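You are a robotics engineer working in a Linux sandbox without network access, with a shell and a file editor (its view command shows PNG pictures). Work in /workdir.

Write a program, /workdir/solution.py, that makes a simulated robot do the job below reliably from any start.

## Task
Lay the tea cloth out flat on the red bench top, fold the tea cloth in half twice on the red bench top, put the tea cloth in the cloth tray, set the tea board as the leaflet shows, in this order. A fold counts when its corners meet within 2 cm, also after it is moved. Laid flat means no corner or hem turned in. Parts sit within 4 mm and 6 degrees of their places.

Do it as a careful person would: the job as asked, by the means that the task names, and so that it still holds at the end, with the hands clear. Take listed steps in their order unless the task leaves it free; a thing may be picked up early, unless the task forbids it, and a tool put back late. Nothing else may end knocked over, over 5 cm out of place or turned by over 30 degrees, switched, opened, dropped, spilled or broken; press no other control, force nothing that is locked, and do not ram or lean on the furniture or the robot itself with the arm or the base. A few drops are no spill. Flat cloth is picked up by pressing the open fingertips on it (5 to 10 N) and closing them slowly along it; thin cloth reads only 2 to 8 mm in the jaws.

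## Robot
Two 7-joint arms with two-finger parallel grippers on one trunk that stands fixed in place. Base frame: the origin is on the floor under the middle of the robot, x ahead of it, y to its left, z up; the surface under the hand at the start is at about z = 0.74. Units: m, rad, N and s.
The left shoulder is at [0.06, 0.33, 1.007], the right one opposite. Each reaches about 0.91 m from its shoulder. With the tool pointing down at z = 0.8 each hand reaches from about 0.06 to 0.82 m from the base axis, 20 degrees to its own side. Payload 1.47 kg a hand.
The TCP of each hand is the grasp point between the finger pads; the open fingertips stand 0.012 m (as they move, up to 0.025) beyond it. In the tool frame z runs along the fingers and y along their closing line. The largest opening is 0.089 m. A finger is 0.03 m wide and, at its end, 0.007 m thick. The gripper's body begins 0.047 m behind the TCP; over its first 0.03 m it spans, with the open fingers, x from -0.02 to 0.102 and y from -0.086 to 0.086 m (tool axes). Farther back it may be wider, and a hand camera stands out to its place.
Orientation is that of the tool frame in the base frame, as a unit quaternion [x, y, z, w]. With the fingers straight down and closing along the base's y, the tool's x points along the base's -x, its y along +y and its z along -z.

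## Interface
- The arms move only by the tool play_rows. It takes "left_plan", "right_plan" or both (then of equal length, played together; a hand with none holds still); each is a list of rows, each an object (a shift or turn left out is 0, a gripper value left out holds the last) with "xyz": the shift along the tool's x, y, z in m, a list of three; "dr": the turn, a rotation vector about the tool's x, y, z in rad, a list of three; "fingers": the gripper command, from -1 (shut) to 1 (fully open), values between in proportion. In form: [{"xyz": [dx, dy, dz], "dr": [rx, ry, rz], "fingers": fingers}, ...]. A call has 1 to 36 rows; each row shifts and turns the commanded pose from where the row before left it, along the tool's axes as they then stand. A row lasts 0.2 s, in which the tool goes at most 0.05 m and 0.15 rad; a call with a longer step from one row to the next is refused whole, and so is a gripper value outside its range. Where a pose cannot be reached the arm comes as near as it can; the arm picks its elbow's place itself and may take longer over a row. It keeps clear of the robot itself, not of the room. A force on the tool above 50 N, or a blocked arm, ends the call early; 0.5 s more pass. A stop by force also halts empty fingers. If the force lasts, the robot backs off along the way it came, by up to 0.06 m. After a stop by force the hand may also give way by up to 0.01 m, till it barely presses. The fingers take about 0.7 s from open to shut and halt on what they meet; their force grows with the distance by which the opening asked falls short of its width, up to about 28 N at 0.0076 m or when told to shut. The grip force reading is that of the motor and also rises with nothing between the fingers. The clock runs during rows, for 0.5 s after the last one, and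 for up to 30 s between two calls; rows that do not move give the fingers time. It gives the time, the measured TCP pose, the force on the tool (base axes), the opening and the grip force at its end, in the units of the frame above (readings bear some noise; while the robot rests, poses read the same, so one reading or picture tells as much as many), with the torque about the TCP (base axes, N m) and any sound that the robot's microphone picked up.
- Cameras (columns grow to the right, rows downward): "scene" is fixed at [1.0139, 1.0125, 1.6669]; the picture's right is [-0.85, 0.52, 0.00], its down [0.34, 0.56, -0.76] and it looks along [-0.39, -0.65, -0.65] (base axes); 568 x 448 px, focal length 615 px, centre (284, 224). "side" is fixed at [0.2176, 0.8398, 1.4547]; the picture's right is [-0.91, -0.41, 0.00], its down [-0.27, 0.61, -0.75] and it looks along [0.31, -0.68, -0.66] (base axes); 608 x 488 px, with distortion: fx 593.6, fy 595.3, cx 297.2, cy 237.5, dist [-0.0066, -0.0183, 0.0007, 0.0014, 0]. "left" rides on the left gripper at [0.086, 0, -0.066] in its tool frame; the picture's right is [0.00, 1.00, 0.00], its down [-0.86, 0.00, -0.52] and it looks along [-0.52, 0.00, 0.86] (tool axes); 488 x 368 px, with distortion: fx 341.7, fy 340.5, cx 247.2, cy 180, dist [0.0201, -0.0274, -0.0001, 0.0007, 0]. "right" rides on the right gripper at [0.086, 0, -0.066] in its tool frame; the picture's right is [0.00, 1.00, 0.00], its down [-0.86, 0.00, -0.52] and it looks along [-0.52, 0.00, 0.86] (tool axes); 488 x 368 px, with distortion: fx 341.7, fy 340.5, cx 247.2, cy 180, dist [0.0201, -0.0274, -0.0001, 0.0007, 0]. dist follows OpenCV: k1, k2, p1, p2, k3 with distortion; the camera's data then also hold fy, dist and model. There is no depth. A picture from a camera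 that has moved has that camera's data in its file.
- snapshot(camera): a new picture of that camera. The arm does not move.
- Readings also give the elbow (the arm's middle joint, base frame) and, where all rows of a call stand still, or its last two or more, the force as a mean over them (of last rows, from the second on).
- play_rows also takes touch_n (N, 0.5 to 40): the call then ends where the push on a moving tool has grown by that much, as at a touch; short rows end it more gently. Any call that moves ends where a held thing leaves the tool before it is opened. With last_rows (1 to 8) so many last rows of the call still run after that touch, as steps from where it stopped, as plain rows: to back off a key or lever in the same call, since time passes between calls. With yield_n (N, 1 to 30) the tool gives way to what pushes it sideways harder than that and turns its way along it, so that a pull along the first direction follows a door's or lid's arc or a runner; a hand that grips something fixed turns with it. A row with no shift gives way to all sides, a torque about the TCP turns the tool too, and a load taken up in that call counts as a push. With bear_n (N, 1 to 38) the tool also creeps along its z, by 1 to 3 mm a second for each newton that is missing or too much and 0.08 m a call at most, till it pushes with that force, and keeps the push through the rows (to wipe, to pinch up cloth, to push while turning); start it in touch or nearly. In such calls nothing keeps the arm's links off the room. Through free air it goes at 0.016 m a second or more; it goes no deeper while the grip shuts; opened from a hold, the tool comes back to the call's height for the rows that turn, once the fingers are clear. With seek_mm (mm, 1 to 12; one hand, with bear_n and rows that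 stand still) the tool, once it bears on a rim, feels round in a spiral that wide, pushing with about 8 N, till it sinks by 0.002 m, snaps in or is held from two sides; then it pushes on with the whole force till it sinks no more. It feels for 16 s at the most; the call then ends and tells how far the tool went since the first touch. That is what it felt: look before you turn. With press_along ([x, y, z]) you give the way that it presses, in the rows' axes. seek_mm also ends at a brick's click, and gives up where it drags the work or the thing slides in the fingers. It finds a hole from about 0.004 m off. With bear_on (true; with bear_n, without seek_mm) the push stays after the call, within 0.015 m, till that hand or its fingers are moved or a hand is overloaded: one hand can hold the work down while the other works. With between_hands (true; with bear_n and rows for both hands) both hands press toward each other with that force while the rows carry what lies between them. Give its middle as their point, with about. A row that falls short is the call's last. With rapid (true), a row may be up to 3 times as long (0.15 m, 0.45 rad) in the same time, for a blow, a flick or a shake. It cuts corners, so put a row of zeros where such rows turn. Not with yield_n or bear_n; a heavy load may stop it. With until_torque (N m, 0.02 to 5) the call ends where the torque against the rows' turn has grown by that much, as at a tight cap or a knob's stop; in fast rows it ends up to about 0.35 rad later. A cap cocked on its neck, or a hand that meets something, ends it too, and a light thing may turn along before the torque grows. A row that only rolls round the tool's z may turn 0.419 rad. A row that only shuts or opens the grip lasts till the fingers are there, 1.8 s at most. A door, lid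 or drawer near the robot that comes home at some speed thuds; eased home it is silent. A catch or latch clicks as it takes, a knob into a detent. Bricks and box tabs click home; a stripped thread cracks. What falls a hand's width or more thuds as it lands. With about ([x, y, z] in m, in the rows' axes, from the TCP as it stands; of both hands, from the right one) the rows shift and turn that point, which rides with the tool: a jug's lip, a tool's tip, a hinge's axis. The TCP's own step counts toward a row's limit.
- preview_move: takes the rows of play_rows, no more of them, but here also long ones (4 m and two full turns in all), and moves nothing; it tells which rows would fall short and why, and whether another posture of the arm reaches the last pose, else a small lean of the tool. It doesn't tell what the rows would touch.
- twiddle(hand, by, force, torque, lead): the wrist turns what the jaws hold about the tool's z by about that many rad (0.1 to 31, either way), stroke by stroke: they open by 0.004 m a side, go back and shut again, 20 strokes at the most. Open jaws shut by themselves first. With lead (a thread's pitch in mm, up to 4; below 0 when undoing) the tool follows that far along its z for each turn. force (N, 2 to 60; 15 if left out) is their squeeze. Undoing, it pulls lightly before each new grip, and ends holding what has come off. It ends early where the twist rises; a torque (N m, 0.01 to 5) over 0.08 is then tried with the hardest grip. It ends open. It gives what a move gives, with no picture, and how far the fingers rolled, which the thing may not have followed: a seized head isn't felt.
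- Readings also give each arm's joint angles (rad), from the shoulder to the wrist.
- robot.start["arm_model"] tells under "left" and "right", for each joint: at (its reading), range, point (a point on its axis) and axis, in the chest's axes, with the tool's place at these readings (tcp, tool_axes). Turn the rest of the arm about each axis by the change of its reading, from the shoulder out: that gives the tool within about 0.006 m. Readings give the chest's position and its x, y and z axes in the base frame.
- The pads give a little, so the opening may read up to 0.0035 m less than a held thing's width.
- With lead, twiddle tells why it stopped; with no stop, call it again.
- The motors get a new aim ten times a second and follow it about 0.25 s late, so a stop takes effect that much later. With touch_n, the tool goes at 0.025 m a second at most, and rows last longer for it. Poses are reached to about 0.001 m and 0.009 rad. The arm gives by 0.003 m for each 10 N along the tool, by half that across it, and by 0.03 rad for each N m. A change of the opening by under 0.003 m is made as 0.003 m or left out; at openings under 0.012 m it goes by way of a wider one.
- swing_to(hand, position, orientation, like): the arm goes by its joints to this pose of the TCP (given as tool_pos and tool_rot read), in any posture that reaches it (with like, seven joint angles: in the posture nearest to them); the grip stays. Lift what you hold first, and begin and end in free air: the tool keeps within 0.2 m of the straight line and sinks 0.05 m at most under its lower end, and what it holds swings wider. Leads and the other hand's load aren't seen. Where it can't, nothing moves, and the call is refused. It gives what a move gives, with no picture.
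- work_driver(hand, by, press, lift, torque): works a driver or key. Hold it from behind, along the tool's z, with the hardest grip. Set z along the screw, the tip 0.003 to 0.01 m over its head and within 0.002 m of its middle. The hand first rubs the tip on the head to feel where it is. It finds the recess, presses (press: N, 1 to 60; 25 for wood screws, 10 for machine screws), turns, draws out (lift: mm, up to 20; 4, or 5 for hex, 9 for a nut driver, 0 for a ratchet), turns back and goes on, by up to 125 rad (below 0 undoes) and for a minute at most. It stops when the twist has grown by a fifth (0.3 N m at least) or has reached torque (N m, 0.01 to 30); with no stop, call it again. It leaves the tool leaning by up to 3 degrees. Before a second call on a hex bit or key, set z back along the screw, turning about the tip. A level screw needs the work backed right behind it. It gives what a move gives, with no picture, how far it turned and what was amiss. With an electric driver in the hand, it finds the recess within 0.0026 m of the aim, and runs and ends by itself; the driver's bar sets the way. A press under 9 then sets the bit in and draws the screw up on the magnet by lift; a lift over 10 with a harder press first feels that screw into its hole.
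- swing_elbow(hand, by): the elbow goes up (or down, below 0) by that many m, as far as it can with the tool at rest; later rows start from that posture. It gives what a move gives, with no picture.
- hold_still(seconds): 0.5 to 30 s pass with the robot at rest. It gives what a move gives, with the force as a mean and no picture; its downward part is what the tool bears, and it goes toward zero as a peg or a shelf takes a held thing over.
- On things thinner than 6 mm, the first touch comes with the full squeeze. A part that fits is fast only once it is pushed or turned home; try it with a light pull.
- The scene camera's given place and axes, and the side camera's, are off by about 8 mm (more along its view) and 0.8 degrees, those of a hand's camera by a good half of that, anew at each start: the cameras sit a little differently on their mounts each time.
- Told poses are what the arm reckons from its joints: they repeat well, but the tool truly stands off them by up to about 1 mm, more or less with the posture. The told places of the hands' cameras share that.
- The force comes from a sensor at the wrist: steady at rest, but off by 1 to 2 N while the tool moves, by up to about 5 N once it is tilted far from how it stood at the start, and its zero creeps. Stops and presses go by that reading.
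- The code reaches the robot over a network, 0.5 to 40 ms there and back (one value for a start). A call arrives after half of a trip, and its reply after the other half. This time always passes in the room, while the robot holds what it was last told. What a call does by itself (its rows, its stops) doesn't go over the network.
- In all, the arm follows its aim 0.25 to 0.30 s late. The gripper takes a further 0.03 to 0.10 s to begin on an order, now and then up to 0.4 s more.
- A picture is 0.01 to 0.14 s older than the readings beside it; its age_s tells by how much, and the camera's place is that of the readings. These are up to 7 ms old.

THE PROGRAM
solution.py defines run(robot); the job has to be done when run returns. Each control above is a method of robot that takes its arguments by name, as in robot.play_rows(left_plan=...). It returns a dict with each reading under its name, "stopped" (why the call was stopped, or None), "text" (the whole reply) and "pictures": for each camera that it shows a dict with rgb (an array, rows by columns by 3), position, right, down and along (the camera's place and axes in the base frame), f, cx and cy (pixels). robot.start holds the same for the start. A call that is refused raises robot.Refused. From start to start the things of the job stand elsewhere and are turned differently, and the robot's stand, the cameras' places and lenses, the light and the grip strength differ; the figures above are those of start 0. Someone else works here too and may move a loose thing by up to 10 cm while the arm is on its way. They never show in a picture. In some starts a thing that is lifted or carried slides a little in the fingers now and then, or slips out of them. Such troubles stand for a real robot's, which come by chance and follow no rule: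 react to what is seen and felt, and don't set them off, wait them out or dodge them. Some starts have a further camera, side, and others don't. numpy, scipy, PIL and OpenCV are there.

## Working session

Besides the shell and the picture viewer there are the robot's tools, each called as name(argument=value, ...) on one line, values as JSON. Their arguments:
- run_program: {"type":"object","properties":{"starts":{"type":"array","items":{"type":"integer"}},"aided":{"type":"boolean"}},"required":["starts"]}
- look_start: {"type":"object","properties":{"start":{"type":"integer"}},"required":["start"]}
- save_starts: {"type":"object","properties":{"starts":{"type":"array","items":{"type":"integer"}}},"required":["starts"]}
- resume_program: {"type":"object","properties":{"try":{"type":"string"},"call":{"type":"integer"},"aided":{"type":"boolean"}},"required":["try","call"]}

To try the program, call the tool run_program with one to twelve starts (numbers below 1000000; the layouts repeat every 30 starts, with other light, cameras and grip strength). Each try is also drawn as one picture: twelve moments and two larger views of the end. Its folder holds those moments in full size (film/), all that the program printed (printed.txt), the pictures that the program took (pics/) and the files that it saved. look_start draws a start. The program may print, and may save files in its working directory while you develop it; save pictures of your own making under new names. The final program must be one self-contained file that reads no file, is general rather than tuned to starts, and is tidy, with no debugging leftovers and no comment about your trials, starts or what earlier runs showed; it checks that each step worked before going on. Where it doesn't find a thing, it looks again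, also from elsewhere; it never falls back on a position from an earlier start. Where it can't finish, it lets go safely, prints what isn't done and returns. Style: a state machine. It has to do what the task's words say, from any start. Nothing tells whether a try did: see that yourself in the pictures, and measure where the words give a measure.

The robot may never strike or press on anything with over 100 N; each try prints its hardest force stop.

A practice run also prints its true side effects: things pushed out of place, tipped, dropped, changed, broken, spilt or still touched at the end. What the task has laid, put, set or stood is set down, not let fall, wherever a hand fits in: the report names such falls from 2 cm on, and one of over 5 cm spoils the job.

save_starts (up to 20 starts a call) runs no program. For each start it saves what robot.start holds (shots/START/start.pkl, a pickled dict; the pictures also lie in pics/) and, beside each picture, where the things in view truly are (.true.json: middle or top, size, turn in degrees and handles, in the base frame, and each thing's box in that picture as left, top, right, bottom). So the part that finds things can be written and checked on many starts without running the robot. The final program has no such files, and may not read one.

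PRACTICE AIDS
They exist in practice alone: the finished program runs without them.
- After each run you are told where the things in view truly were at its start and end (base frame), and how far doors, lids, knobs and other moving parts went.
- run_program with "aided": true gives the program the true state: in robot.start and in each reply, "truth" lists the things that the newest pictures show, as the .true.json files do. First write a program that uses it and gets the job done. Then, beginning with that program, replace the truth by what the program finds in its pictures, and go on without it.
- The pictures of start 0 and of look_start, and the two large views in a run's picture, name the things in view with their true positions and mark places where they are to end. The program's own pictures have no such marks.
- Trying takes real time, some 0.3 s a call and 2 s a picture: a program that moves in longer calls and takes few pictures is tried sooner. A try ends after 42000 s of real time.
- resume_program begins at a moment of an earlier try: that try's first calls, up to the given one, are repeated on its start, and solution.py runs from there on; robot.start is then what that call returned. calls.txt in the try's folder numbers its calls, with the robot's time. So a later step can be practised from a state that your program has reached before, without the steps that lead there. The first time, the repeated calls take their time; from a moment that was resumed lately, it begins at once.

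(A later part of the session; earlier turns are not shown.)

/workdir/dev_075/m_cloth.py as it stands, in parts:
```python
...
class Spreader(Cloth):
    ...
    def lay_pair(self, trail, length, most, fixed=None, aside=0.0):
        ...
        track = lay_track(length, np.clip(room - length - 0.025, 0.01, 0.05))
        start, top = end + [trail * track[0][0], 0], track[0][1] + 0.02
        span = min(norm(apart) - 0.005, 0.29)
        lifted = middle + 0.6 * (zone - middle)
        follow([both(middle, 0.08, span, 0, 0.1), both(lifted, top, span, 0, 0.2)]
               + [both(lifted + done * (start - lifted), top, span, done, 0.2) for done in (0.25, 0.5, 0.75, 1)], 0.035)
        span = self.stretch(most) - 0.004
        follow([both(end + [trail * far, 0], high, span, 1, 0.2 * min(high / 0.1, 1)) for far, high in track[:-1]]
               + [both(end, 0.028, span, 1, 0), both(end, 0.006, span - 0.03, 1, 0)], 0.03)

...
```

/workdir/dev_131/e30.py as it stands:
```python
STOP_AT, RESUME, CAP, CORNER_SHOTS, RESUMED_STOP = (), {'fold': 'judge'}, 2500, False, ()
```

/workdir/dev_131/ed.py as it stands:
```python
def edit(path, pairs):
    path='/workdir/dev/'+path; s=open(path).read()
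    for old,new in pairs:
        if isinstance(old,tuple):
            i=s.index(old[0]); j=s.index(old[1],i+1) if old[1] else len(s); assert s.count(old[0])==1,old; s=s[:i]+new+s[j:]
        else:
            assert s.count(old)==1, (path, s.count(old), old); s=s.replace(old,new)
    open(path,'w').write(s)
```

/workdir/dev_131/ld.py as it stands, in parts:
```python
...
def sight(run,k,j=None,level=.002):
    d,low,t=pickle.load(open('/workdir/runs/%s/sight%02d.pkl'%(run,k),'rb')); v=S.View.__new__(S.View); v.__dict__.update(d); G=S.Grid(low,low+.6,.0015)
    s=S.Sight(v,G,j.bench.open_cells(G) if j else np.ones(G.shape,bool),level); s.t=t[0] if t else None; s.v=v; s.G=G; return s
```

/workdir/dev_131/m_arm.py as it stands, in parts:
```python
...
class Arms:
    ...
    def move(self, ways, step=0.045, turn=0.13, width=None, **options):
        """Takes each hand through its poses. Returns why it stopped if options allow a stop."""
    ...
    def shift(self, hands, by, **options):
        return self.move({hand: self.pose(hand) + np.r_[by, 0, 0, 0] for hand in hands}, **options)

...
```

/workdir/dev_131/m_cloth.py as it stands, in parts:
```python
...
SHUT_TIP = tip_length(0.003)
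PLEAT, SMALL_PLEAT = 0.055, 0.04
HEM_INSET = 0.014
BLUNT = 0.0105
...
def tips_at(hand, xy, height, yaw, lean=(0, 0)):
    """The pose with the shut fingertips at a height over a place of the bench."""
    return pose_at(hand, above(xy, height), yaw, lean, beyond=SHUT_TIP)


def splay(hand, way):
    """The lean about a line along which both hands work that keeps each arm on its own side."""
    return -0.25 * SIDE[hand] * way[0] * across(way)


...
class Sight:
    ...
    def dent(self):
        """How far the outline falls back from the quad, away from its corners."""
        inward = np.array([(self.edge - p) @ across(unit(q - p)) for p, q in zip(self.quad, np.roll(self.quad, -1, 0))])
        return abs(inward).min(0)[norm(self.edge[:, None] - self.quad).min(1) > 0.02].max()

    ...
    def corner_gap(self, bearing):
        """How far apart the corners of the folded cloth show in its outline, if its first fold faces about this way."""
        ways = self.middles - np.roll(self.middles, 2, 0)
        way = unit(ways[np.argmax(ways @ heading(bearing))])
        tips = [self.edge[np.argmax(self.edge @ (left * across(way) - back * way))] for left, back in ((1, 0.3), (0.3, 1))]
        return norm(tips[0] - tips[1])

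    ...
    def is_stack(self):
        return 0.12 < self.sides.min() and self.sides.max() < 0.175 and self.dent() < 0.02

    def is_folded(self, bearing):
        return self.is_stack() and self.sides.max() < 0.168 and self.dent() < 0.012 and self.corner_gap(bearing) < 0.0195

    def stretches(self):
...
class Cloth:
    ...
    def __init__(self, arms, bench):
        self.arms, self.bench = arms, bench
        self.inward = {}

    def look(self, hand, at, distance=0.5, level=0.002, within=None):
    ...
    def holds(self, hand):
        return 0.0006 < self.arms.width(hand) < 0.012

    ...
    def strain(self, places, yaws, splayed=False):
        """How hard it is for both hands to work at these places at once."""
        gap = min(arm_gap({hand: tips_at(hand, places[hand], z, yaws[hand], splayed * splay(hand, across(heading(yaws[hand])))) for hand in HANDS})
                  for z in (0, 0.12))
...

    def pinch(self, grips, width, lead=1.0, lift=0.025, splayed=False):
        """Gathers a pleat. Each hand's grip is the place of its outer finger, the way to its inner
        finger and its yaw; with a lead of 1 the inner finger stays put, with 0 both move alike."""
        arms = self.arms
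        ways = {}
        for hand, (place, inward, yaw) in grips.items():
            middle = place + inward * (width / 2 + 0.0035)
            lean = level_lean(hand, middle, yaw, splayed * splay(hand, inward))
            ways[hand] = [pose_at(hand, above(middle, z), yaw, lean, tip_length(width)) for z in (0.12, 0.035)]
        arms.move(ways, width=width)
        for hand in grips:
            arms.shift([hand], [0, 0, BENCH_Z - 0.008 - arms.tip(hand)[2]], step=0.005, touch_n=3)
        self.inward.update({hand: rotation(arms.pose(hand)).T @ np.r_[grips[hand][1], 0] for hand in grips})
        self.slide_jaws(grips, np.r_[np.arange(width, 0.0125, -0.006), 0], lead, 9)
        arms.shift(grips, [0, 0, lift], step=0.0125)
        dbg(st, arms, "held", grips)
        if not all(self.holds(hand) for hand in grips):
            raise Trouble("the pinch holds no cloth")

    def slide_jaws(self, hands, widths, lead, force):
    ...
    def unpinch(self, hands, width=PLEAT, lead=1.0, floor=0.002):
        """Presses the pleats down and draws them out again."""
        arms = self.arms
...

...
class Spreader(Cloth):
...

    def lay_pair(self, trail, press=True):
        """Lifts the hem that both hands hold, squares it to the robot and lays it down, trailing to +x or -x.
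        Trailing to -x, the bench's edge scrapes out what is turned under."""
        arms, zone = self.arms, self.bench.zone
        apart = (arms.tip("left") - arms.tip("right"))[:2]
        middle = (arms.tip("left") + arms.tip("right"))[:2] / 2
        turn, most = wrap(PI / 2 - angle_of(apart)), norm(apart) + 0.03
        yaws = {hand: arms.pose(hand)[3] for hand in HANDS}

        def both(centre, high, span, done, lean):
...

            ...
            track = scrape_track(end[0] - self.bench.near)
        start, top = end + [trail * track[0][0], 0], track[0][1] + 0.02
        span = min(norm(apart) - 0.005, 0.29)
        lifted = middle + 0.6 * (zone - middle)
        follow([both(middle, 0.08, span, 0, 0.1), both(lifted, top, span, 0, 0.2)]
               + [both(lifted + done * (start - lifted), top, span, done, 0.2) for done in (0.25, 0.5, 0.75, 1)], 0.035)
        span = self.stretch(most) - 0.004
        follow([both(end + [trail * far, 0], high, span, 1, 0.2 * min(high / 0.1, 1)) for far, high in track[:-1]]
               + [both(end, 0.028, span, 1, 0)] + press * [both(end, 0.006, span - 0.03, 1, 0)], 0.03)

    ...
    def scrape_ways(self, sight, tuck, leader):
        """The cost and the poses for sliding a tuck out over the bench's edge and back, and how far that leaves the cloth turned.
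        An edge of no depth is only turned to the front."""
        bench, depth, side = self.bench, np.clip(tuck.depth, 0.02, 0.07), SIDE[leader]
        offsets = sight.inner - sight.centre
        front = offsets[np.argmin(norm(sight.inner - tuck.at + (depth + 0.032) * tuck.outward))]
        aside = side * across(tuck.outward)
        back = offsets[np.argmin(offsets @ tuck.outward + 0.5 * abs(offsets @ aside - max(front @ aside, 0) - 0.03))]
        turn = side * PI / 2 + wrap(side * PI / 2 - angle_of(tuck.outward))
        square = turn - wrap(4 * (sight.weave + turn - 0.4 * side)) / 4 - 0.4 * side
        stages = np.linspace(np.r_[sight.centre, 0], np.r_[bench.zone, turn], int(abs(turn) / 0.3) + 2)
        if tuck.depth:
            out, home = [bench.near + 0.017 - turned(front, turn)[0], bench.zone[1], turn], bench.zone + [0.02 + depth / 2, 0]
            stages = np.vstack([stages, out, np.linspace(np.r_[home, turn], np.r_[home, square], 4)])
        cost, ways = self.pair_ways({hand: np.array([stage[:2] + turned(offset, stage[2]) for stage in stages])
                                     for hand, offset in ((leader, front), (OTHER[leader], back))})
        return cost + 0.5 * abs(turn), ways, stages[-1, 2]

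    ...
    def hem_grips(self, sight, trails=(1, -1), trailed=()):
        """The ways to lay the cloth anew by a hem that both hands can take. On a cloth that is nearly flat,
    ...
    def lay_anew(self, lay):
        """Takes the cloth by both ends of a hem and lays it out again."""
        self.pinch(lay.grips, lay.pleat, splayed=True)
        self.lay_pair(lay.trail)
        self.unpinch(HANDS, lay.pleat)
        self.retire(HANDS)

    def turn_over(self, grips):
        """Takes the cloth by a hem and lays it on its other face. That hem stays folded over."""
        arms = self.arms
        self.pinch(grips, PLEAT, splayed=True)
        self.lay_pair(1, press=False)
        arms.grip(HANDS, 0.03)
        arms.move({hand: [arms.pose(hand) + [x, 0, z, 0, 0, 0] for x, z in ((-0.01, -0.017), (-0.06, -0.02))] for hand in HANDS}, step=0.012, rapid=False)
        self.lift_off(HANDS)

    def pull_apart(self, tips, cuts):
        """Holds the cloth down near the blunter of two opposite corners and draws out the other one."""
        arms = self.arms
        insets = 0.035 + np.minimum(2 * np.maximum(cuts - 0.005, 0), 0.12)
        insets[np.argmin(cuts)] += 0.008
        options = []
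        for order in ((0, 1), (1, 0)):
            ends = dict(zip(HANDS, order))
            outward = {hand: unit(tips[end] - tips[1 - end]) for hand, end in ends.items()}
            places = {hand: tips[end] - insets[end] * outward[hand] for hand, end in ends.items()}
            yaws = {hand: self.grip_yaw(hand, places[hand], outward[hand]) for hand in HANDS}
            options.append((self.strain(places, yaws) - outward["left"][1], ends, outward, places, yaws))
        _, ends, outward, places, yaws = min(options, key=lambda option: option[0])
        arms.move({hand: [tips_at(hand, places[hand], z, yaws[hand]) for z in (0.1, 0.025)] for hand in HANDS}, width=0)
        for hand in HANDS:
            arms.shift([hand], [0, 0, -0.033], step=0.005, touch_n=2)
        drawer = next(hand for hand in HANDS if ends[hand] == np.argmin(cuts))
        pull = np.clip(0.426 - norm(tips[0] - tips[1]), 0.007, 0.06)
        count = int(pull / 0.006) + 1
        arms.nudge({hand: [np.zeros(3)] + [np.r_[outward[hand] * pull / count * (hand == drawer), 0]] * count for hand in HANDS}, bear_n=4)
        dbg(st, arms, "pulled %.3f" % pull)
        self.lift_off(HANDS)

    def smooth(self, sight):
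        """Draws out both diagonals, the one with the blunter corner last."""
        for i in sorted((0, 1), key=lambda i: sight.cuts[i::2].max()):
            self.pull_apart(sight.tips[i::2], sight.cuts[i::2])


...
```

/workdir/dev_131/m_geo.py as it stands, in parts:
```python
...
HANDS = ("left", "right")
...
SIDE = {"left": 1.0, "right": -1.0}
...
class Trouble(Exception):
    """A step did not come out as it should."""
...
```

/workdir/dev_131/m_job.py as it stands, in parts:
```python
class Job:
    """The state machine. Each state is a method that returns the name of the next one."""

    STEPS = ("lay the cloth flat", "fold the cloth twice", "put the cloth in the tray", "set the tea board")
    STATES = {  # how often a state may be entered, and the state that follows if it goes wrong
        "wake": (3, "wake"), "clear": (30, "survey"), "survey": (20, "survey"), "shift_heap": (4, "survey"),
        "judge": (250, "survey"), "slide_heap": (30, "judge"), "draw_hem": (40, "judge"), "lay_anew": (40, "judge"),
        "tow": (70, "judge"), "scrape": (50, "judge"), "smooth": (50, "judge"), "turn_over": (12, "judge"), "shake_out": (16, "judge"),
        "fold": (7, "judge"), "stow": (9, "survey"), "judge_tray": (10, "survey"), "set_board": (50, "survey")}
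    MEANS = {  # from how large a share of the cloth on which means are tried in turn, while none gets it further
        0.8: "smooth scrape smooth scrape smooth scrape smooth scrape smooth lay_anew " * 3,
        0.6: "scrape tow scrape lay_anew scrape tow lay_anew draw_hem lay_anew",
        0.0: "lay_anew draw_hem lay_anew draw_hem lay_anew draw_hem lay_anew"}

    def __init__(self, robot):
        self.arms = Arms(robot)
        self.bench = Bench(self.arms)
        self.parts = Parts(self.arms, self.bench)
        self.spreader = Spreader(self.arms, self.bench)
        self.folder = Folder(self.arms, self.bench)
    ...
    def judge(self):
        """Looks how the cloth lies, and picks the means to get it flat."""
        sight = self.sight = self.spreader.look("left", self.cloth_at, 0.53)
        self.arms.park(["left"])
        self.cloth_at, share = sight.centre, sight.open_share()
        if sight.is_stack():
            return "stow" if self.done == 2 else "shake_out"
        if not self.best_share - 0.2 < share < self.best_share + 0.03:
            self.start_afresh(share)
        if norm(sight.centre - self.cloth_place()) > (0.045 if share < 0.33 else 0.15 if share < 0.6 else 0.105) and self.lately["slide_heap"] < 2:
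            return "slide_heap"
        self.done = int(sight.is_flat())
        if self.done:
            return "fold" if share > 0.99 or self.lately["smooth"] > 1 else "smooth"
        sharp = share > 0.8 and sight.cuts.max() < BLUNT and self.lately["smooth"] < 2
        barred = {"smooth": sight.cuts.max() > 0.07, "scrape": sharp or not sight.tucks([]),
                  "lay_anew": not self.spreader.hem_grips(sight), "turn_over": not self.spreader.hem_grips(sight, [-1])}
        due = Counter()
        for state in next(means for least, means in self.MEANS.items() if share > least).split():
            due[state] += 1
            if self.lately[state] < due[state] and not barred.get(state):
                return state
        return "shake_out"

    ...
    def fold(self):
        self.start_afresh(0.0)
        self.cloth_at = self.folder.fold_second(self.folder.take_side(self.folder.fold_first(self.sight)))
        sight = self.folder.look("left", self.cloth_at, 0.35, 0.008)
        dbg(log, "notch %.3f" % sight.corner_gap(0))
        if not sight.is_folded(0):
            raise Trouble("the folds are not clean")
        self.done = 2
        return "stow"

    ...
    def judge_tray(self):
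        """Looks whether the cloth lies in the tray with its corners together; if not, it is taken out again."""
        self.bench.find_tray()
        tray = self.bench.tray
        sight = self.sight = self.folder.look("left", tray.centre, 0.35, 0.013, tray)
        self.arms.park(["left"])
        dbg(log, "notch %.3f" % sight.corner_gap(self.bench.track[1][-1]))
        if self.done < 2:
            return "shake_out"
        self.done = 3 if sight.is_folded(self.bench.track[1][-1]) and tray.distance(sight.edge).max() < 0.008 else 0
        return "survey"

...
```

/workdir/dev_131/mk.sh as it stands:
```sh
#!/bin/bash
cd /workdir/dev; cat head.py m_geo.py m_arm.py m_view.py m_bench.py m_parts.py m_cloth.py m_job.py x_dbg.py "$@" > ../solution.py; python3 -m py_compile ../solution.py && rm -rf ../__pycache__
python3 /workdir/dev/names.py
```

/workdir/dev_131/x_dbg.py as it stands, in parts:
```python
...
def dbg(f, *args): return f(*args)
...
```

```bash
cd /workdir/dev; python3 - <<'E'
from ed import edit
edit('m_cloth.py',[
("PLEAT, SMALL_PLEAT = 0.055, 0.04\n","PLEAT, SMALL_PLEAT = 0.055, 0.044\n"),
("""        arms.shift(grips, [0, 0, lift], step=0.0125)
        dbg(st, arms, "held", grips)
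        if not all(self.holds(hand) for hand in grips):
            raise Trouble("the pinch holds no cloth")
""","""        arms.shift(grips, [0, 0, lift], step=0.0125, rapid=False)
        dbg(st, arms, "held", grips)
        if not all(self.holds(hand) for hand in grips):
            self.unpinch(grips, width, lead)
            raise Trouble("the pinch holds no cloth")
"""),
("""    def is_folded(self, bearing):
        return self.is_stack() and self.sides.max() < 0.168 and self.dent() < 0.012 and self.corner_gap(bearing) < 0.0195
""","""    def is_folded(self, bearing, most):
        return self.is_stack() and np.ptp(self.sides) < 0.017 and self.dent() < 0.01 and self.corner_gap(bearing) < most
"""),
("""        bench, depth, side = self.bench, np.clip(tuck.depth, 0.02, 0.07), SIDE[leader]
""","""        bench, side = self.bench, SIDE[leader]
        depth = min(np.clip(tuck.depth, 0.02, 0.07), np.ptp(sight.edge @ tuck.outward) - 0.21)
"""),
(("    def turn_over(self","    def pull_apart(self"),""),
("def lay_pair(self, trail, press=True):","def lay_pair(self, trail):"),
("""               + [both(end, 0.028, span, 1, 0)] + press * [both(end, 0.006, span - 0.03, 1, 0)], 0.03)""",
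 """               + [both(end, 0.028, span, 1, 0), both(end, 0.006, span - 0.03, 1, 0)], 0.03)"""),
("""        self.pinch(lay.grips, lay.pleat, splayed=True)
        self.lay_pair(lay.trail)
        self.unpinch(HANDS, lay.pleat)
""","""        pleat, self.missed = PLEAT if self.missed else lay.pleat, True
        self.pinch(lay.grips, pleat, splayed=True)
        self.missed = False
        self.lay_pair(lay.trail)
        self.unpinch(HANDS, pleat)
"""),
('''        """Takes the cloth by both ends of a hem and lays it out again."""''','''        """Takes the cloth by both ends of a hem and lays it out again. After a miss it gathers wide pleats."""'''),
("        self.inward = {}\n","        self.inward, self.missed = {}, False\n"),
("""            options.append((self.strain(places, yaws) - outward["left"][1], ends, outward, places, yaws))
""","""            options.append((self.strain(places, yaws, True) - outward["left"][1], ends, outward, places, yaws))
"""),
("""        arms.move({hand: [tips_at(hand, places[hand], z, yaws[hand]) for z in (0.1, 0.025)] for hand in HANDS}, width=0)
""","""        splayed = self.strain(places, yaws) > self.strain(places, yaws, True)
        arms.move({hand: [tips_at(hand, places[hand], z, yaws[hand], splayed * splay(hand, outward[hand])) for z in (0.1, 0.025)]
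                   for hand in HANDS}, width=0)
"""),
])
edit('m_job.py',[
(""" "turn_over": (12, "judge"),""",""),
(("    def turn_over(self","    def smooth(self"),""),
(""""lay_anew": not self.spreader.hem_grips(sight), "turn_over": not self.spreader.hem_grips(sight, [-1])}""",""""lay_anew": not self.spreader.hem_grips(sight)}"""),
('''0.6: "scrape tow scrape lay_anew scrape tow lay_anew draw_hem lay_anew",''','''0.6: "lay_anew scrape tow lay_anew scrape tow lay_anew draw_hem lay_anew",'''),
("sight.is_folded(0)","sight.is_folded(0, 0.0195)"),
("sight.is_folded(self.bench.track[1][-1])","sight.is_folded(self.bench.track[1][-1], 0.022)"),
])
E
grep -n "TROUBLE" -B8 ../runs/124_start390/log.txt | grep -B8 "force on" | cut -c1-250
```

```text
309-   pressed | r [ .508 -.034  .742] w0.0297 stopped in row 13 (r
310-   drawn | r [ .501 -.18   .742] w0.03 
311-> judge call 808 t 1740.6 wall 2636
312-  o41 sides [304 294 270 260] area .803 cuts [20 11 67  6] dent 73 true (0.79 array([198 264 259 209]) array([405 148]))
313-hems [((-2.4) 1.5 -1) ((-4.3) -.1 1)]
314-hems [((-2.4) 1.5 -1)]
315-> smooth call 812 t 1749.4 wall 2640
316-   pulled .016 | l [.408 .079 .742] w0.0 | r [ .63  -.175  .742] w0.0 
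317:TROUBLE a move was stopped: stopped in row 16 (left hand): the force on the tool passed its limit at 65 N (the readings are from after the stop) (hand on the other arm); the commanded pose is now the measured one [ .451 -.034  .871] [ .418 -.128 
```

```bash
cd /workdir/dev; python3 - <<'E'
from ed import edit
edit('m_cloth.py',[
("""self.strain(places, yaws, True) - outward["left"][1]""","""self.strain(places, yaws) - outward["left"][1]"""),
("""        _, ends, outward, places, yaws = min(options, key=lambda option: option[0])
        splayed = self.strain(places, yaws) > self.strain(places, yaws, True)
        arms.move({hand: [tips_at(hand, places[hand], z, yaws[hand], splayed * splay(hand, outward[hand])) for z in (0.1, 0.025)]
                   for hand in HANDS}, width=0)
""","""        cost, ends, outward, places, yaws = min(options, key=lambda option: option[0])
        if cost > 1.5:
            return
        arms.move({hand: [tips_at(hand, places[hand], z, yaws[hand]) for z in (0.1, 0.025)] for hand in HANDS}, width=0)
"""),
])
E
./mk.sh e30.py; cd ..; python3 dev/mock3.py -q 107 | tail -3
```

```text
zone [.525 .   ] near .325 far .76 parts 8
   REACH left slide_jaws 0.657 [ 0.801  0.402  0.777  2.092  0.053 -0.039]
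107 calls 563 time 950 cpu 24 Counter({'set_board': 15, 'judge': 8, 'clear': 5, 'scrape': 3, 'smooth': 2, 'wake': 1, 'shake_out': 1, 'tow': 1, 'fold': 1, 'stow': 1, 'judge_tray': 1, 'survey': 1})
```

run_program(starts=[402,403,404,405,406,407,408,409,410,411,412,413], aided=true)

```text
start 402: the program ran to its end; ended at 1203 s after 643 calls; force stops 0; side effects: none; picture: runs/132_start402/film.png
truly, at the start (base frame, m): tea cloth middle [0.553, 0.324, 0.758], its own corners [[0.533, 0.417, 0.743], [0.497, 0.333, 0.741], [0.488, 0.249, 0.741], [0.655, 0.351, 0.741]], 28% lying open; red bench top top [0.675, 0.28, 0.74], turned -90.0 degrees; tray top [0.662, 0.624, 0.745], turned -60.0 degrees; tea board middle [0.384, 0.574, 0.751], turned -97.0 degrees; brewing pot middle [0.589, -0.127, 0.771], turned -39.0 degrees; leaf caddy middle [0.372, 0.29, 0.772], turned 89.0 degrees; tasting cup middle [0.545, -0.236, 0.759], turned -100.0 degrees; tasting cup middle [0.432, 0.162, 0.759], turned 61.0 degrees; tasting cup middle [0.473, -0.131, 0.759], turned -133.0 degrees; tasting cup middle [0.335, 0.148, 0.759], turned 1.0 degrees; tea strainer middle [0.596, 0.093, 0.762], turned -179.0 degrees; pot lid middle [0.495, -0.007, 0.755], turned -23.0 degrees; leaflet middle [0.818, 0.13, 0.873], turned -74.0 degrees
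truly, at the end (base frame, m): tea cloth middle [0.659, 0.623, 0.751], its own corners [[0.567, 0.652, 0.747], [0.563, 0.657, 0.749], [0.564, 0.647, 0.75], [0.57, 0.654, 0.746]], 26% lying open; red bench top top [0.675, 0.28, 0.74], turned -90.0 degrees; tray top [0.662, 0.624, 0.745], turned -60.0 degrees; tea board middle [0.384, 0.563, 0.751], turned -98.0 degrees; brewing pot middle [0.428, 0.604, 0.783], turned 48.0 degrees; leaf caddy middle [0.414, 0.511, 0.784], turned 126.0 degrees; tasting cup middle [0.332, 0.474, 0.771], turned 3.0 degrees; tasting cup middle [0.35, 0.599, 0.771], turned 127.0 degrees; tasting cup middle [0.359, 0.663, 0.771], turned -37.0 degrees; tasting cup middle [0.342, 0.537, 0.771], turned 83.0 degrees; tea strainer middle [0.429, 0.606, 0.8], turned -117.0 degrees; pot lid middle [0.429, 0.606, 0.825], turned 52.0 degrees; cloth tray middle [0.662, 0.624, 0.749], turned -60.0 degrees

start 403: the program ran to its end; ended at 1849 s after 906 calls; force stops 0; side effects: none; picture: runs/132_start403/film.png
truly, at the start (base frame, m): tea cloth middle [0.564, 0.229, 0.761], its own corners [[0.541, 0.318, 0.745], [0.512, 0.222, 0.741], [0.513, 0.144, 0.741], [0.665, 0.235, 0.741]], 24% lying open; red bench top top [0.675, 0.18, 0.74], turned -90.0 degrees; tray top [0.665, 0.487, 0.745], turned -110.0 degrees; tea board middle [0.383, 0.517, 0.751], turned -97.0 degrees; brewing pot middle [0.597, -0.224, 0.771], turned 108.0 degrees; leaf caddy middle [0.502, -0.236, 0.772], turned 156.0 degrees; tasting cup middle [0.384, -0.251, 0.759], turned 108.0 degrees; tasting cup middle [0.385, 0.134, 0.759], turned 40.0 degrees; tasting cup middle [0.623, -0.047, 0.759], turned 145.0 degrees; tasting cup middle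 [0.391, -0.031, 0.759], turned -81.0 degrees; tea strainer middle [0.49, -0.115, 0.762], turned 145.0 degrees; pot lid middle [0.386, -0.117, 0.755], turned 97.0 degrees; cloth tray middle [0.665, 0.487, 0.749], turned -110.0 degrees; leaflet middle [0.825, -0.027, 0.873], turned -103.0 degrees
truly, at the end (base frame, m): tea cloth middle [0.663, 0.48, 0.749], its own corners [[0.572, 0.437, 0.748], [0.573, 0.438, 0.753], [0.578, 0.434, 0.754], [0.573, 0.437, 0.746]], 26% lying open; red bench top top [0.675, 0.18, 0.74], turned -90.0 degrees; tray top [0.667, 0.492, 0.745], turned -109.0 degrees; tea board middle [0.376, 0.503, 0.751], turned -99.0 degrees; brewing pot middle [0.421, 0.544, 0.783], turned -175.0 degrees; leaf caddy middle [0.406, 0.45, 0.784], turned -113.0 degrees; tasting cup middle [0.325, 0.413, 0.771], turned -140.0 degrees; tasting cup middle [0.335, 0.477, 0.771], turned 123.0 degrees; tasting cup middle [0.352, 0.603, 0.771], turned -158.0 degrees; tasting cup middle [0.344, 0.54, 0.771], turned 1.0 degrees; tea strainer middle [0.422, 0.544, 0.8], turned -139.0 degrees; pot lid middle [0.422, 0.544, 0.825], turned 178.0 degrees; cloth tray middle [0.667, 0.492, 0.749], turned -109.0 degrees

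start 404: the program ran to its end; ended at 1663 s after 923 calls; force stops 0; side effects: none; picture: runs/132_start404/film.png
truly, at the start (base frame, m): tea cloth middle [0.569, 0.057, 0.759], its own corners [[0.524, 0.139, 0.746], [0.523, 0.045, 0.741], [0.541, -0.043, 0.741], [0.64, 0.071, 0.742]], 22% lying open; red bench top top [0.675, 0.08, 0.74], turned -90.0 degrees; tray top [0.577, 0.357, 0.745], turned -85.0 degrees; tea board middle [0.371, 0.356, 0.751], turned -89.0 degrees; brewing pot middle [0.425, -0.395, 0.771], turned 86.0 degrees; leaf caddy middle [0.507, -0.144, 0.772], turned 62.0 degrees; tasting cup middle [0.363, -0.001, 0.759], turned 176.0 degrees; tasting cup middle [0.504, -0.27, 0.759], turned -63.0 degrees; tasting cup middle [0.403, -0.206, 0.759], turned -165.0 degrees; tasting cup middle [0.58, -0.346, 0.759], turned -46.0 degrees; tea strainer middle [0.677, -0.164, 0.762], turned 114.0 degrees; pot lid middle [0.378, -0.302, 0.755], turned 66.0 degrees; cloth tray middle [0.577, 0.357, 0.749], turned -85.0 degrees
truly, at the end (base frame, m): tea cloth middle [0.581, 0.363, 0.75], its own corners [[0.517, 0.285, 0.749], [0.529, 0.284, 0.751], [0.52, 0.287, 0.746], [0.519, 0.286, 0.748]], 25% lying open; red bench top top [0.675, 0.08, 0.74], turned -90.0 degrees; tray top [0.577, 0.36, 0.745], turned -85.0 degrees; tea board middle [0.365, 0.36, 0.751], turned -89.0 degrees; brewing pot middle [0.402, 0.409, 0.783], turned 101.0 degrees; leaf caddy middle [0.404, 0.313, 0.784], turned 112.0 degrees; tasting cup middle [0.325, 0.456, 0.771], turned -118.0 degrees; tasting cup middle [0.329, 0.264, 0.771], turned -77.0 degrees; tasting cup middle [0.327, 0.328, 0.771], turned -144.0 degrees; tasting cup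 middle [0.326, 0.391, 0.771], turned 83.0 degrees; tea strainer middle [0.402, 0.409, 0.8], turned 89.0 degrees; pot lid middle [0.402, 0.408, 0.825], turned 156.0 degrees; cloth tray middle [0.577, 0.36, 0.749], turned -85.0 degrees
clear: the grip on the cup is not right
set_board: the pot does not go into its place

start 405: the program ran to its end; ended at 2545 s after 1161 calls; force stops 2, the hardest at 61 N; side effects: none; picture: runs/132_start405/film.png
truly, at the start (base frame, m): tea cloth middle [0.482, 0.211, 0.76], its own corners [[0.463, 0.308, 0.743], [0.443, 0.218, 0.741], [0.44, 0.113, 0.741], [0.557, 0.185, 0.741]], 19% lying open; red bench top top [0.575, 0.23, 0.74], turned -90.0 degrees; tray top [0.516, 0.551, 0.745], turned -94.0 degrees; tea board middle [0.288, 0.514, 0.751], turned -85.0 degrees; brewing pot middle [0.24, 0.064, 0.771], turned -74.0 degrees; leaf caddy middle [0.359, -0.163, 0.772], turned 44.0 degrees; tasting cup middle [0.189, 0.148, 0.759], turned -170.0 degrees; tasting cup middle [0.319, 0.001, 0.759], turned -114.0 degrees; tasting cup middle [0.448, -0.217, 0.759], turned -163.0 degrees; tasting cup middle [0.52, 0.097, 0.759], turned 98.0 degrees; tea strainer middle [0.223, -0.05, 0.762], turned 58.0 degrees; pot lid middle [0.441, -0.048, 0.755], turned 89.0 degrees; cloth tray middle [0.516, 0.551, 0.749], turned -94.0 degrees; leaflet middle [0.716, 0.172, 0.873], turned -85.0 degrees
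truly, at the end (base frame, m): tea cloth middle [0.378, 0.059, 0.742], its own corners [[0.179, 0.034, 0.741], [0.402, -0.055, 0.742], [0.575, 0.082, 0.741], [0.354, 0.264, 0.743]], 92% lying open; red bench top top [0.575, 0.23, 0.74], turned -90.0 degrees; tray top [0.516, 0.551, 0.745], turned -94.0 degrees; tea board middle [0.288, 0.514, 0.751], turned -85.0 degrees; brewing pot middle [0.241, 0.701, 0.771], turned 46.0 degrees; leaf caddy middle [0.301, 0.322, 0.772], turned 84.0 degrees; tasting cup middle [0.343, -0.341, 0.759], turned 113.0 degrees; tasting cup middle [0.443, -0.34, 0.759], turned -168.0 degrees; tasting cup middle [0.24, -0.26, 0.759], turned 179.0 degrees; tasting cup middle [0.321, 0.72, 0.759], turned -145.0 degrees; tea strainer middle [0.24, -0.341, 0.762], turned 50.0 degrees; pot lid middle [0.525, -0.26, 0.755], turned 61.0 degrees; cloth tray middle [0.516, 0.551, 0.749], turned -94.0 degrees
scrape: the left hand fell short
letting go: the left hand fell short
fold: the folds are not clean
draw_hem: a move was stopped: stopped in row 18 (left hand): the force on the tool passed its limit at 61 N (the readings are from after the stop) (hand on the other arm); the commanded pose is now the measured one

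start 406: the program ran to its end; ended at 1270 s after 681 calls; force stops 0; side effects: none; picture: runs/132_start406/film.png
truly, at the start (base frame, m): tea cloth middle [0.597, 0.28, 0.762], its own corners [[0.566, 0.375, 0.742], [0.537, 0.287, 0.755], [0.526, 0.192, 0.741], [0.707, 0.289, 0.741]], 26% lying open; red bench top top [0.725, 0.23, 0.74], turned -90.0 degrees; tray top [0.758, 0.529, 0.745], turned -96.0 degrees; tea board middle [0.423, 0.496, 0.751], turned -90.0 degrees; brewing pot middle [0.682, -0.111, 0.771], turned -125.0 degrees; leaf caddy middle [0.456, 0.116, 0.772], turned -19.0 degrees; tasting cup middle [0.41, 0.295, 0.759], turned 160.0 degrees; tasting cup middle [0.491, 0.006, 0.759], turned 117.0 degrees; tasting cup middle [0.557, -0.067, 0.759], turned 169.0 degrees; tasting cup middle [0.649, 0.08, 0.759], turned 81.0 degrees; tea strainer middle [0.51, -0.184, 0.762], turned 166.0 degrees; pot lid middle [0.418, 0.206, 0.755], turned 53.0 degrees
truly, at the end (base frame, m): tea cloth middle [0.762, 0.537, 0.75], its own corners [[0.681, 0.477, 0.749], [0.681, 0.486, 0.749], [0.68, 0.488, 0.75], [0.686, 0.475, 0.746]], 26% lying open; red bench top top [0.725, 0.23, 0.74], turned -90.0 degrees; tray top [0.759, 0.535, 0.745], turned -96.0 degrees; tea board middle [0.422, 0.496, 0.751], turned -90.0 degrees; brewing pot middle [0.461, 0.544, 0.783], turned -43.0 degrees; leaf caddy middle [0.459, 0.449, 0.784], turned 26.0 degrees; tasting cup middle [0.385, 0.594, 0.771], turned -167.0 degrees; tasting cup middle [0.384, 0.529, 0.771], turned -164.0 degrees; tasting cup middle [0.383, 0.401, 0.771], turned -97.0 degrees; tasting cup middle [0.384, 0.465, 0.771], turned 161.0 degrees; tea strainer middle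 [0.46, 0.543, 0.8], turned -105.0 degrees; pot lid middle [0.46, 0.543, 0.825], turned 101.0 degrees
set_board: the grip on the cup is not right

start 407: the program ran to its end; ended at 1533 s after 836 calls; force stops 0; side effects: none; picture: runs/132_start407/film.png
truly, at the start (base frame, m): tea cloth middle [0.639, -0.038, 0.757], its own corners [[0.628, 0.06, 0.744], [0.582, -0.018, 0.741], [0.562, -0.111, 0.741], [0.726, -0.059, 0.742]], 25% lying open; red bench top top [0.725, 0.03, 0.74], turned -90.0 degrees; tray top [0.741, 0.363, 0.745], turned -68.0 degrees; tea board middle [0.452, 0.388, 0.751], turned -84.0 degrees; brewing pot middle [0.426, -0.268, 0.771], turned -46.0 degrees; leaf caddy middle [0.632, -0.284, 0.772], turned -25.0 degrees; tasting cup middle [0.408, 0.042, 0.759], turned -174.0 degrees; tasting cup middle [0.751, -0.375, 0.759], turned 174.0 degrees; tasting cup middle [0.415, -0.125, 0.759], turned 65.0 degrees; tasting cup middle [0.552, -0.166, 0.759], turned 52.0 degrees; tea strainer middle [0.56, -0.495, 0.762], turned -150.0 degrees; pot lid middle [0.383, -0.402, 0.755], turned -79.0 degrees; cloth tray middle [0.741, 0.363, 0.749], turned -68.0 degrees
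truly, at the end (base frame, m): tea cloth middle [0.743, 0.362, 0.75], its own corners [[0.647, 0.392, 0.748], [0.649, 0.39, 0.749], [0.647, 0.388, 0.75], [0.648, 0.389, 0.746]], 26% lying open; red bench top top [0.725, 0.03, 0.74], turned -90.0 degrees; tray top [0.741, 0.363, 0.745], turned -68.0 degrees; tea board middle [0.412, 0.476, 0.751], turned -76.0 degrees; brewing pot middle [0.437, 0.532, 0.783], turned 49.0 degrees; leaf caddy middle [0.46, 0.438, 0.784], turned 130.0 degrees; tasting cup middle [0.351, 0.559, 0.771], turned -155.0 degrees; tasting cup middle [0.399, 0.374, 0.771], turned -135.0 degrees; tasting cup middle [0.367, 0.498, 0.771], turned 173.0 degrees; tasting cup middle [0.383, 0.435, 0.771], turned 74.0 degrees; tea strainer middle [0.437, 0.531, 0.8], turned -30.0 degrees; pot lid middle [0.438, 0.531, 0.825], turned 35.0 degrees
set_board: a move was stopped: stopped in row 4 (left hand): the held thing left the tool; the commanded pose is now the measured one
set_board: the strainer does not go into its place
set_board: the board's edges are not where they were expected
the caddy is not in its place

start 408: the program ran to its end; ended at 1519 s after 830 calls; force stops 0; side effects: none; picture: runs/132_start408/film.png
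truly, at the start (base frame, m): tea cloth middle [0.653, -0.095, 0.758], its own corners [[0.606, -0.007, 0.745], [0.605, -0.104, 0.741], [0.617, -0.183, 0.741], [0.734, -0.077, 0.741]], 24% lying open; red bench top top [0.775, -0.12, 0.74], turned -90.0 degrees; tray top [0.72, 0.224, 0.745], turned -90.0 degrees; tea board middle [0.502, 0.312, 0.751], turned -92.0 degrees; brewing pot middle [0.762, -0.308, 0.771], turned -55.0 degrees; leaf caddy middle [0.434, -0.11, 0.772], turned -61.0 degrees; tasting cup middle [0.676, -0.392, 0.759], turned -34.0 degrees; tasting cup middle [0.453, -0.191, 0.759], turned -135.0 degrees; tasting cup middle [0.584, -0.52, 0.759], turned -33.0 degrees; tasting cup middle [0.528, -0.336, 0.759], turned 133.0 degrees; tea strainer middle [0.451, -0.302, 0.762], turned -5.0 degrees; pot lid middle [0.66, -0.287, 0.755], turned 129.0 degrees; cloth tray middle [0.72, 0.224, 0.749], turned -90.0 degrees
truly, at the end (base frame, m): tea cloth middle [0.72, 0.245, 0.75], its own corners [[0.642, 0.188, 0.753], [0.647, 0.188, 0.754], [0.646, 0.175, 0.746], [0.649, 0.176, 0.747]], 25% lying open; red bench top top [0.775, -0.12, 0.74], turned -90.0 degrees; tray top [0.72, 0.24, 0.745], turned -90.0 degrees; tea board middle [0.493, 0.305, 0.751], turned -95.0 degrees; brewing pot middle [0.535, 0.35, 0.783], turned 25.0 degrees; leaf caddy middle [0.526, 0.253, 0.784], turned -23.0 degrees; tasting cup middle [0.458, 0.339, 0.771], turned 85.0 degrees; tasting cup middle [0.464, 0.403, 0.771], turned -67.0 degrees; tasting cup middle [0.446, 0.212, 0.771], turned 14.0 degrees; tasting cup middle [0.451, 0.277, 0.771], turned 162.0 degrees; tea strainer middle [0.535, 0.348, 0.8], turned 67.0 degrees; pot lid middle [0.534, 0.347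, 0.825], turned -169.0 degrees
set_board: a move was stopped: stopped in row 4 (right hand): the held thing left the tool; the commanded pose is now the measured one

start 409: the program ran to its end; ended at 1668 s after 845 calls; force stops 0; side effects: none; picture: runs/132_start409/film.png
truly, at the start (base frame, m): tea cloth middle [0.513, 0.277, 0.772], its own corners [[0.499, 0.378, 0.741], [0.469, 0.29, 0.751], [0.454, 0.177, 0.789], [0.584, 0.296, 0.742]], 21% lying open; red bench top top [0.725, 0.33, 0.74], turned -90.0 degrees; tray top [0.743, 0.666, 0.745], turned -115.0 degrees; tea board middle [0.434, 0.589, 0.751], turned -85.0 degrees; brewing pot middle [0.489, 0.17, 0.771], turned 23.0 degrees; leaf caddy middle [0.42, 0.052, 0.772], turned -146.0 degrees; tasting cup middle [0.587, 0.095, 0.759], turned -42.0 degrees; tasting cup middle [0.496, -0.021, 0.759], turned -179.0 degrees; tasting cup middle [0.714, 0.193, 0.759], turned 167.0 degrees; tasting cup middle [0.615, -0.06, 0.759], turned -145.0 degrees; tea strainer middle [0.463, -0.167, 0.762], turned 120.0 degrees; pot lid middle [0.422, 0.328, 0.755], turned 110.0 degrees
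truly, at the end (base frame, m): tea cloth middle [0.738, 0.659, 0.75], its own corners [[0.647, 0.623, 0.748], [0.648, 0.621, 0.746], [0.653, 0.615, 0.763], [0.651, 0.625, 0.765]], 26% lying open; red bench top top [0.725, 0.33, 0.74], turned -90.0 degrees; tray top [0.743, 0.666, 0.745], turned -115.0 degrees; tea board middle [0.434, 0.589, 0.751], turned -85.0 degrees; brewing pot middle [0.469, 0.64, 0.783], turned 162.0 degrees; leaf caddy middle [0.476, 0.544, 0.784], turned -81.0 degrees; tasting cup middle [0.388, 0.682, 0.771], turned -50.0 degrees; tasting cup middle [0.399, 0.554, 0.771], turned -41.0 degrees; tasting cup middle [0.404, 0.489, 0.771], turned -133.0 degrees; tasting cup middle [0.394, 0.618, 0.771], turned -80.0 degrees; tea strainer middle [0.468, 0.641, 0.8], turned -163.0 degrees; pot lid middle [0.468, 0.64, 0.825], turned 146.0 degrees
clear: the left hand fell short
letting go: the left hand fell short
lay_anew: the pinch holds no cloth
set_board: the grip on the lid is not right

start 410: the program ran to its end; ended at 1301 s after 699 calls; force stops 0; side effects: none; picture: runs/132_start410/film.png
truly, at the start (base frame, m): tea cloth middle [0.641, 0.176, 0.757], its own corners [[0.642, 0.268, 0.746], [0.588, 0.207, 0.741], [0.57, 0.106, 0.741], [0.739, 0.162, 0.766]], 24% lying open; red bench top top [0.725, 0.23, 0.74], turned -90.0 degrees; tray top [0.697, 0.589, 0.745], turned -70.0 degrees; tea board middle [0.444, 0.588, 0.751], turned -83.0 degrees; brewing pot middle [0.42, 0.313, 0.771], turned 59.0 degrees; leaf caddy middle [0.471, 0.052, 0.772], turned -155.0 degrees; tasting cup middle [0.694, -0.193, 0.759], turned -142.0 degrees; tasting cup middle [0.533, -0.132, 0.759], turned 151.0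 degrees; tasting cup middle [0.658, -0.095, 0.759], turned -123.0 degrees; tasting cup middle [0.407, -0.154, 0.759], turned 165.0 degrees; tea strainer middle [0.537, -0.232, 0.762], turned -131.0 degrees; pot lid middle [0.444, -0.252, 0.755], turned 149.0 degrees
truly, at the end (base frame, m): tea cloth middle [0.697, 0.589, 0.749], its own corners [[0.603, 0.623, 0.748], [0.603, 0.622, 0.75], [0.602, 0.616, 0.751], [0.605, 0.621, 0.746]], 26% lying open; red bench top top [0.725, 0.23, 0.74], turned -90.0 degrees; tray top [0.697, 0.589, 0.745], turned -70.0 degrees; tea board middle [0.444, 0.588, 0.751], turned -83.0 degrees; brewing pot middle [0.477, 0.641, 0.783], turned 97.0 degrees; leaf caddy middle [0.489, 0.546, 0.784], turned -95.0 degrees; tasting cup middle [0.395, 0.678, 0.771], turned -27.0 degrees; tasting cup middle [0.419, 0.488, 0.771], turned -94.0 degrees; tasting cup middle [0.411, 0.552, 0.771], turned -5.0 degrees; tasting cup middle [0.403, 0.614, 0.771], turned -91.0 degrees; tea strainer middle [0.477, 0.642, 0.8], turned -35.0 degrees; pot lid middle [0.477, 0.643, 0.825], turned -105.0 degrees; cloth tray middle [0.697, 0.589, 0.749], turned -70.0 degrees

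start 411: the program ran to its end; ended at 2524 s after 1674 calls; force stops 0; side effects: none; picture: runs/132_start411/film.png
truly, at the start (base frame, m): tea cloth middle [0.551, 0.237, 0.757], its own corners [[0.525, 0.33, 0.745], [0.505, 0.234, 0.741], [0.496, 0.142, 0.741], [0.656, 0.241, 0.741]], 27% lying open; red bench top top [0.625, 0.23, 0.74], turned -90.0 degrees; tray top [0.606, 0.529, 0.745], turned -107.0 degrees; tea board middle [0.359, 0.46, 0.751], turned -88.0 degrees; brewing pot middle [0.464, 0.011, 0.771], turned -36.0 degrees; leaf caddy middle [0.591, 0.017, 0.772], turned 59.0 degrees; tasting cup middle [0.341, 0.242, 0.759], turned -97.0 degrees; tasting cup middle [0.262, 0.276, 0.759], turned 67.0 degrees; tasting cup middle [0.571, -0.225, 0.759], turned -137.0 degrees; tasting cup middle [0.543, -0.069, 0.759], turned 84.0 degrees; tea strainer middle [0.388, -0.188, 0.762], turned -130.0 degrees; pot lid middle [0.712, -0.082, 0.755], turned -31.0 degrees; cloth tray middle [0.606, 0.529, 0.749], turned -107.0 degrees
truly, at the end (base frame, m): tea cloth middle [0.607, 0.524, 0.751], its own corners [[0.518, 0.484, 0.75], [0.518, 0.485, 0.753], [0.519, 0.482, 0.754], [0.519, 0.487, 0.746]], 25% lying open; red bench top top [0.625, 0.23, 0.74], turned -90.0 degrees; tray top [0.608, 0.535, 0.745], turned -107.0 degrees; tea board middle [0.359, 0.46, 0.751], turned -88.0 degrees; brewing pot middle [0.396, 0.51, 0.783], turned 30.0 degrees; leaf caddy middle [0.721, -0.18, 0.772], turned 46.0 degrees; tasting cup middle [0.361, 0.283, 0.759], turned -131.0 degrees; tasting cup middle [0.262, 0.276, 0.759], turned 67.0 degrees; tasting cup middle [0.581, -0.3, 0.759], turned -144.0 degrees; tasting cup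 middle [0.681, -0.3, 0.759], turned 63.0 degrees; tea strainer middle [0.397, 0.51, 0.8], turned -42.0 degrees; pot lid middle [0.4, 0.508, 0.83], turned 44.0 degrees; cloth tray middle [0.608, 0.535, 0.749], turned -107.0 degrees
set_board: a move was stopped: stopped in row 9 (left hand): the held thing left the tool; the commanded pose is now the measured one
set_board: the lid is not in view
set_board: the lid is not in view
set_board: the lid is not in view
set_board: the lid is not in view
set_board: the lid is not in view
set_board: the lid is not in view
set_board: the lid is not in view
set_board: the lid is not in view
set_board: the lid is not in view
set_board: the lid is not in view
set_board: the lid is not in view
set_board: the lid is not in view
set_board: the lid is not in view
set_board: the lid is not in view
set_board: the lid is not in view
set_board: the lid is not in view

start 412: the program ran to its end; ended at 1399 s after 755 calls; force stops 0; side effects: none; picture: runs/132_start412/film.png
truly, at the start (base frame, m): tea cloth middle [0.526, 0.188, 0.759], its own corners [[0.487, 0.269, 0.749], [0.472, 0.179, 0.741], [0.472, 0.111, 0.741], [0.598, 0.196, 0.743]], 24% lying open; red bench top top [0.675, 0.18, 0.74], turned -90.0 degrees; tray top [0.673, 0.527, 0.745], turned -121.0 degrees; tea board middle [0.397, 0.424, 0.751], turned -87.0 degrees; brewing pot middle [0.343, -0.074, 0.771], turned -16.0 degrees; leaf caddy middle [0.457, 0.013, 0.772], turned -32.0 degrees; tasting cup middle [0.677, -0.129, 0.759], turned -165.0 degrees; tasting cup middle [0.517, -0.233, 0.759], turned 42.0 degrees; tasting cup middle [0.376, -0.219, 0.759], turned -94.0 degrees; tasting cup middle [0.385, -0.331, 0.759],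 turned 144.0 degrees; tea strainer middle [0.639, 0.046, 0.762], turned -26.0 degrees; pot lid middle [0.337, 0.123, 0.755], turned 146.0 degrees; cloth tray middle [0.673, 0.527, 0.749], turned -121.0 degrees
truly, at the end (base frame, m): tea cloth middle [0.679, 0.519, 0.752], its own corners [[0.586, 0.484, 0.748], [0.588, 0.484, 0.749], [0.586, 0.499, 0.753], [0.588, 0.486, 0.746]], 24% lying open; red bench top top [0.675, 0.18, 0.74], turned -90.0 degrees; tray top [0.679, 0.528, 0.745], turned -119.0 degrees; tea board middle [0.389, 0.414, 0.751], turned -89.0 degrees; brewing pot middle [0.427, 0.463, 0.783], turned 60.0 degrees; leaf caddy middle [0.427, 0.367, 0.784], turned 39.0 degrees; tasting cup middle [0.351, 0.509, 0.771], turned -79.0 degrees; tasting cup middle [0.35, 0.446, 0.771], turned 155.0 degrees; tasting cup middle [0.353, 0.317, 0.771], turned -77.0 degrees; tasting cup middle [0.352, 0.382, 0.771], turned -180.0 degrees; tea strainer middle [0.428, 0.461, 0.8], turned 22.0 degrees; pot lid middle [0.428, 0.461, 0.825], turned -158.0 degrees; cloth tray middle [0.679, 0.528, 0.749], turned -119.0 degrees
set_board: a move was stopped: stopped in row 19 (left hand): the held thing left the tool; the commanded pose is now the measured one
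set_board: the grip on the cup is not right

start 413: the program ran to its end; ended at 1319 s after 740 calls; force stops 0; side effects: none; picture: runs/132_start413/film.png
truly, at the start (base frame, m): tea cloth middle [0.511, 0.334, 0.759], its own corners [[0.506, 0.424, 0.746], [0.461, 0.354, 0.741], [0.454, 0.278, 0.745], [0.617, 0.339, 0.741]], 24% lying open; red bench top top [0.625, 0.33, 0.74], turned -90.0 degrees; tray top [0.669, 0.596, 0.745], turned -98.0 degrees; tea board middle [0.349, 0.627, 0.751], turned -93.0 degrees; brewing pot middle [0.589, 0.198, 0.771], turned 131.0 degrees; leaf caddy middle [0.319, -0.038, 0.772], turned -159.0 degrees; tasting cup middle [0.342, 0.333, 0.759], turned 35.0 degrees; tasting cup middle [0.342, -0.188, 0.759], turned -114.0 degrees; tasting cup middle [0.364, 0.126, 0.759], turned 62.0 degrees; tasting cup middle [0.477, 0.017, 0.759], turned -6.0 degrees; tea strainer middle [0.501, -0.15, 0.762], turned -71.0 degrees; pot lid middle [0.358, 0.209, 0.755], turned 15.0 degrees; cloth tray middle [0.669, 0.596, 0.749], turned -98.0 degrees
truly, at the end (base frame, m): tea cloth middle [0.663, 0.597, 0.749], its own corners [[0.578, 0.545, 0.748], [0.579, 0.544, 0.749], [0.578, 0.552, 0.751], [0.58, 0.546, 0.746]], 26% lying open; red bench top top [0.625, 0.33, 0.74], turned -90.0 degrees; tray top [0.669, 0.603, 0.745], turned -98.0 degrees; tea board middle [0.349, 0.627, 0.751], turned -93.0 degrees; brewing pot middle [0.39, 0.673, 0.783], turned -157.0 degrees; leaf caddy middle [0.385, 0.576, 0.784], turned -64.0 degrees; tasting cup middle [0.313, 0.66, 0.771], turned 89.0 degrees; tasting cup middle [0.31, 0.596, 0.771], turned -16.0 degrees; tasting cup middle [0.316, 0.724,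 0.771], turned 130.0 degrees; tasting cup middle [0.306, 0.532, 0.771], turned 75.0 degrees; tea strainer middle [0.391, 0.674, 0.8], turned -15.0 degrees; pot lid middle [0.392, 0.675, 0.825], turned 127.0 degrees; cloth tray middle [0.669, 0.603, 0.749], turned -98.0 degrees
clear: a move was stopped: stopped in row 9 (right hand): the held thing left the tool; the commanded pose is now the measured one
set_board: a move was stopped: stopped in row 31 (left hand): the held thing left the tool; the commanded pose is now the measured one
set_board: a move was stopped: stopped in row 5 (left hand): the held thing left the tool; the commanded pose is now the measured one
```

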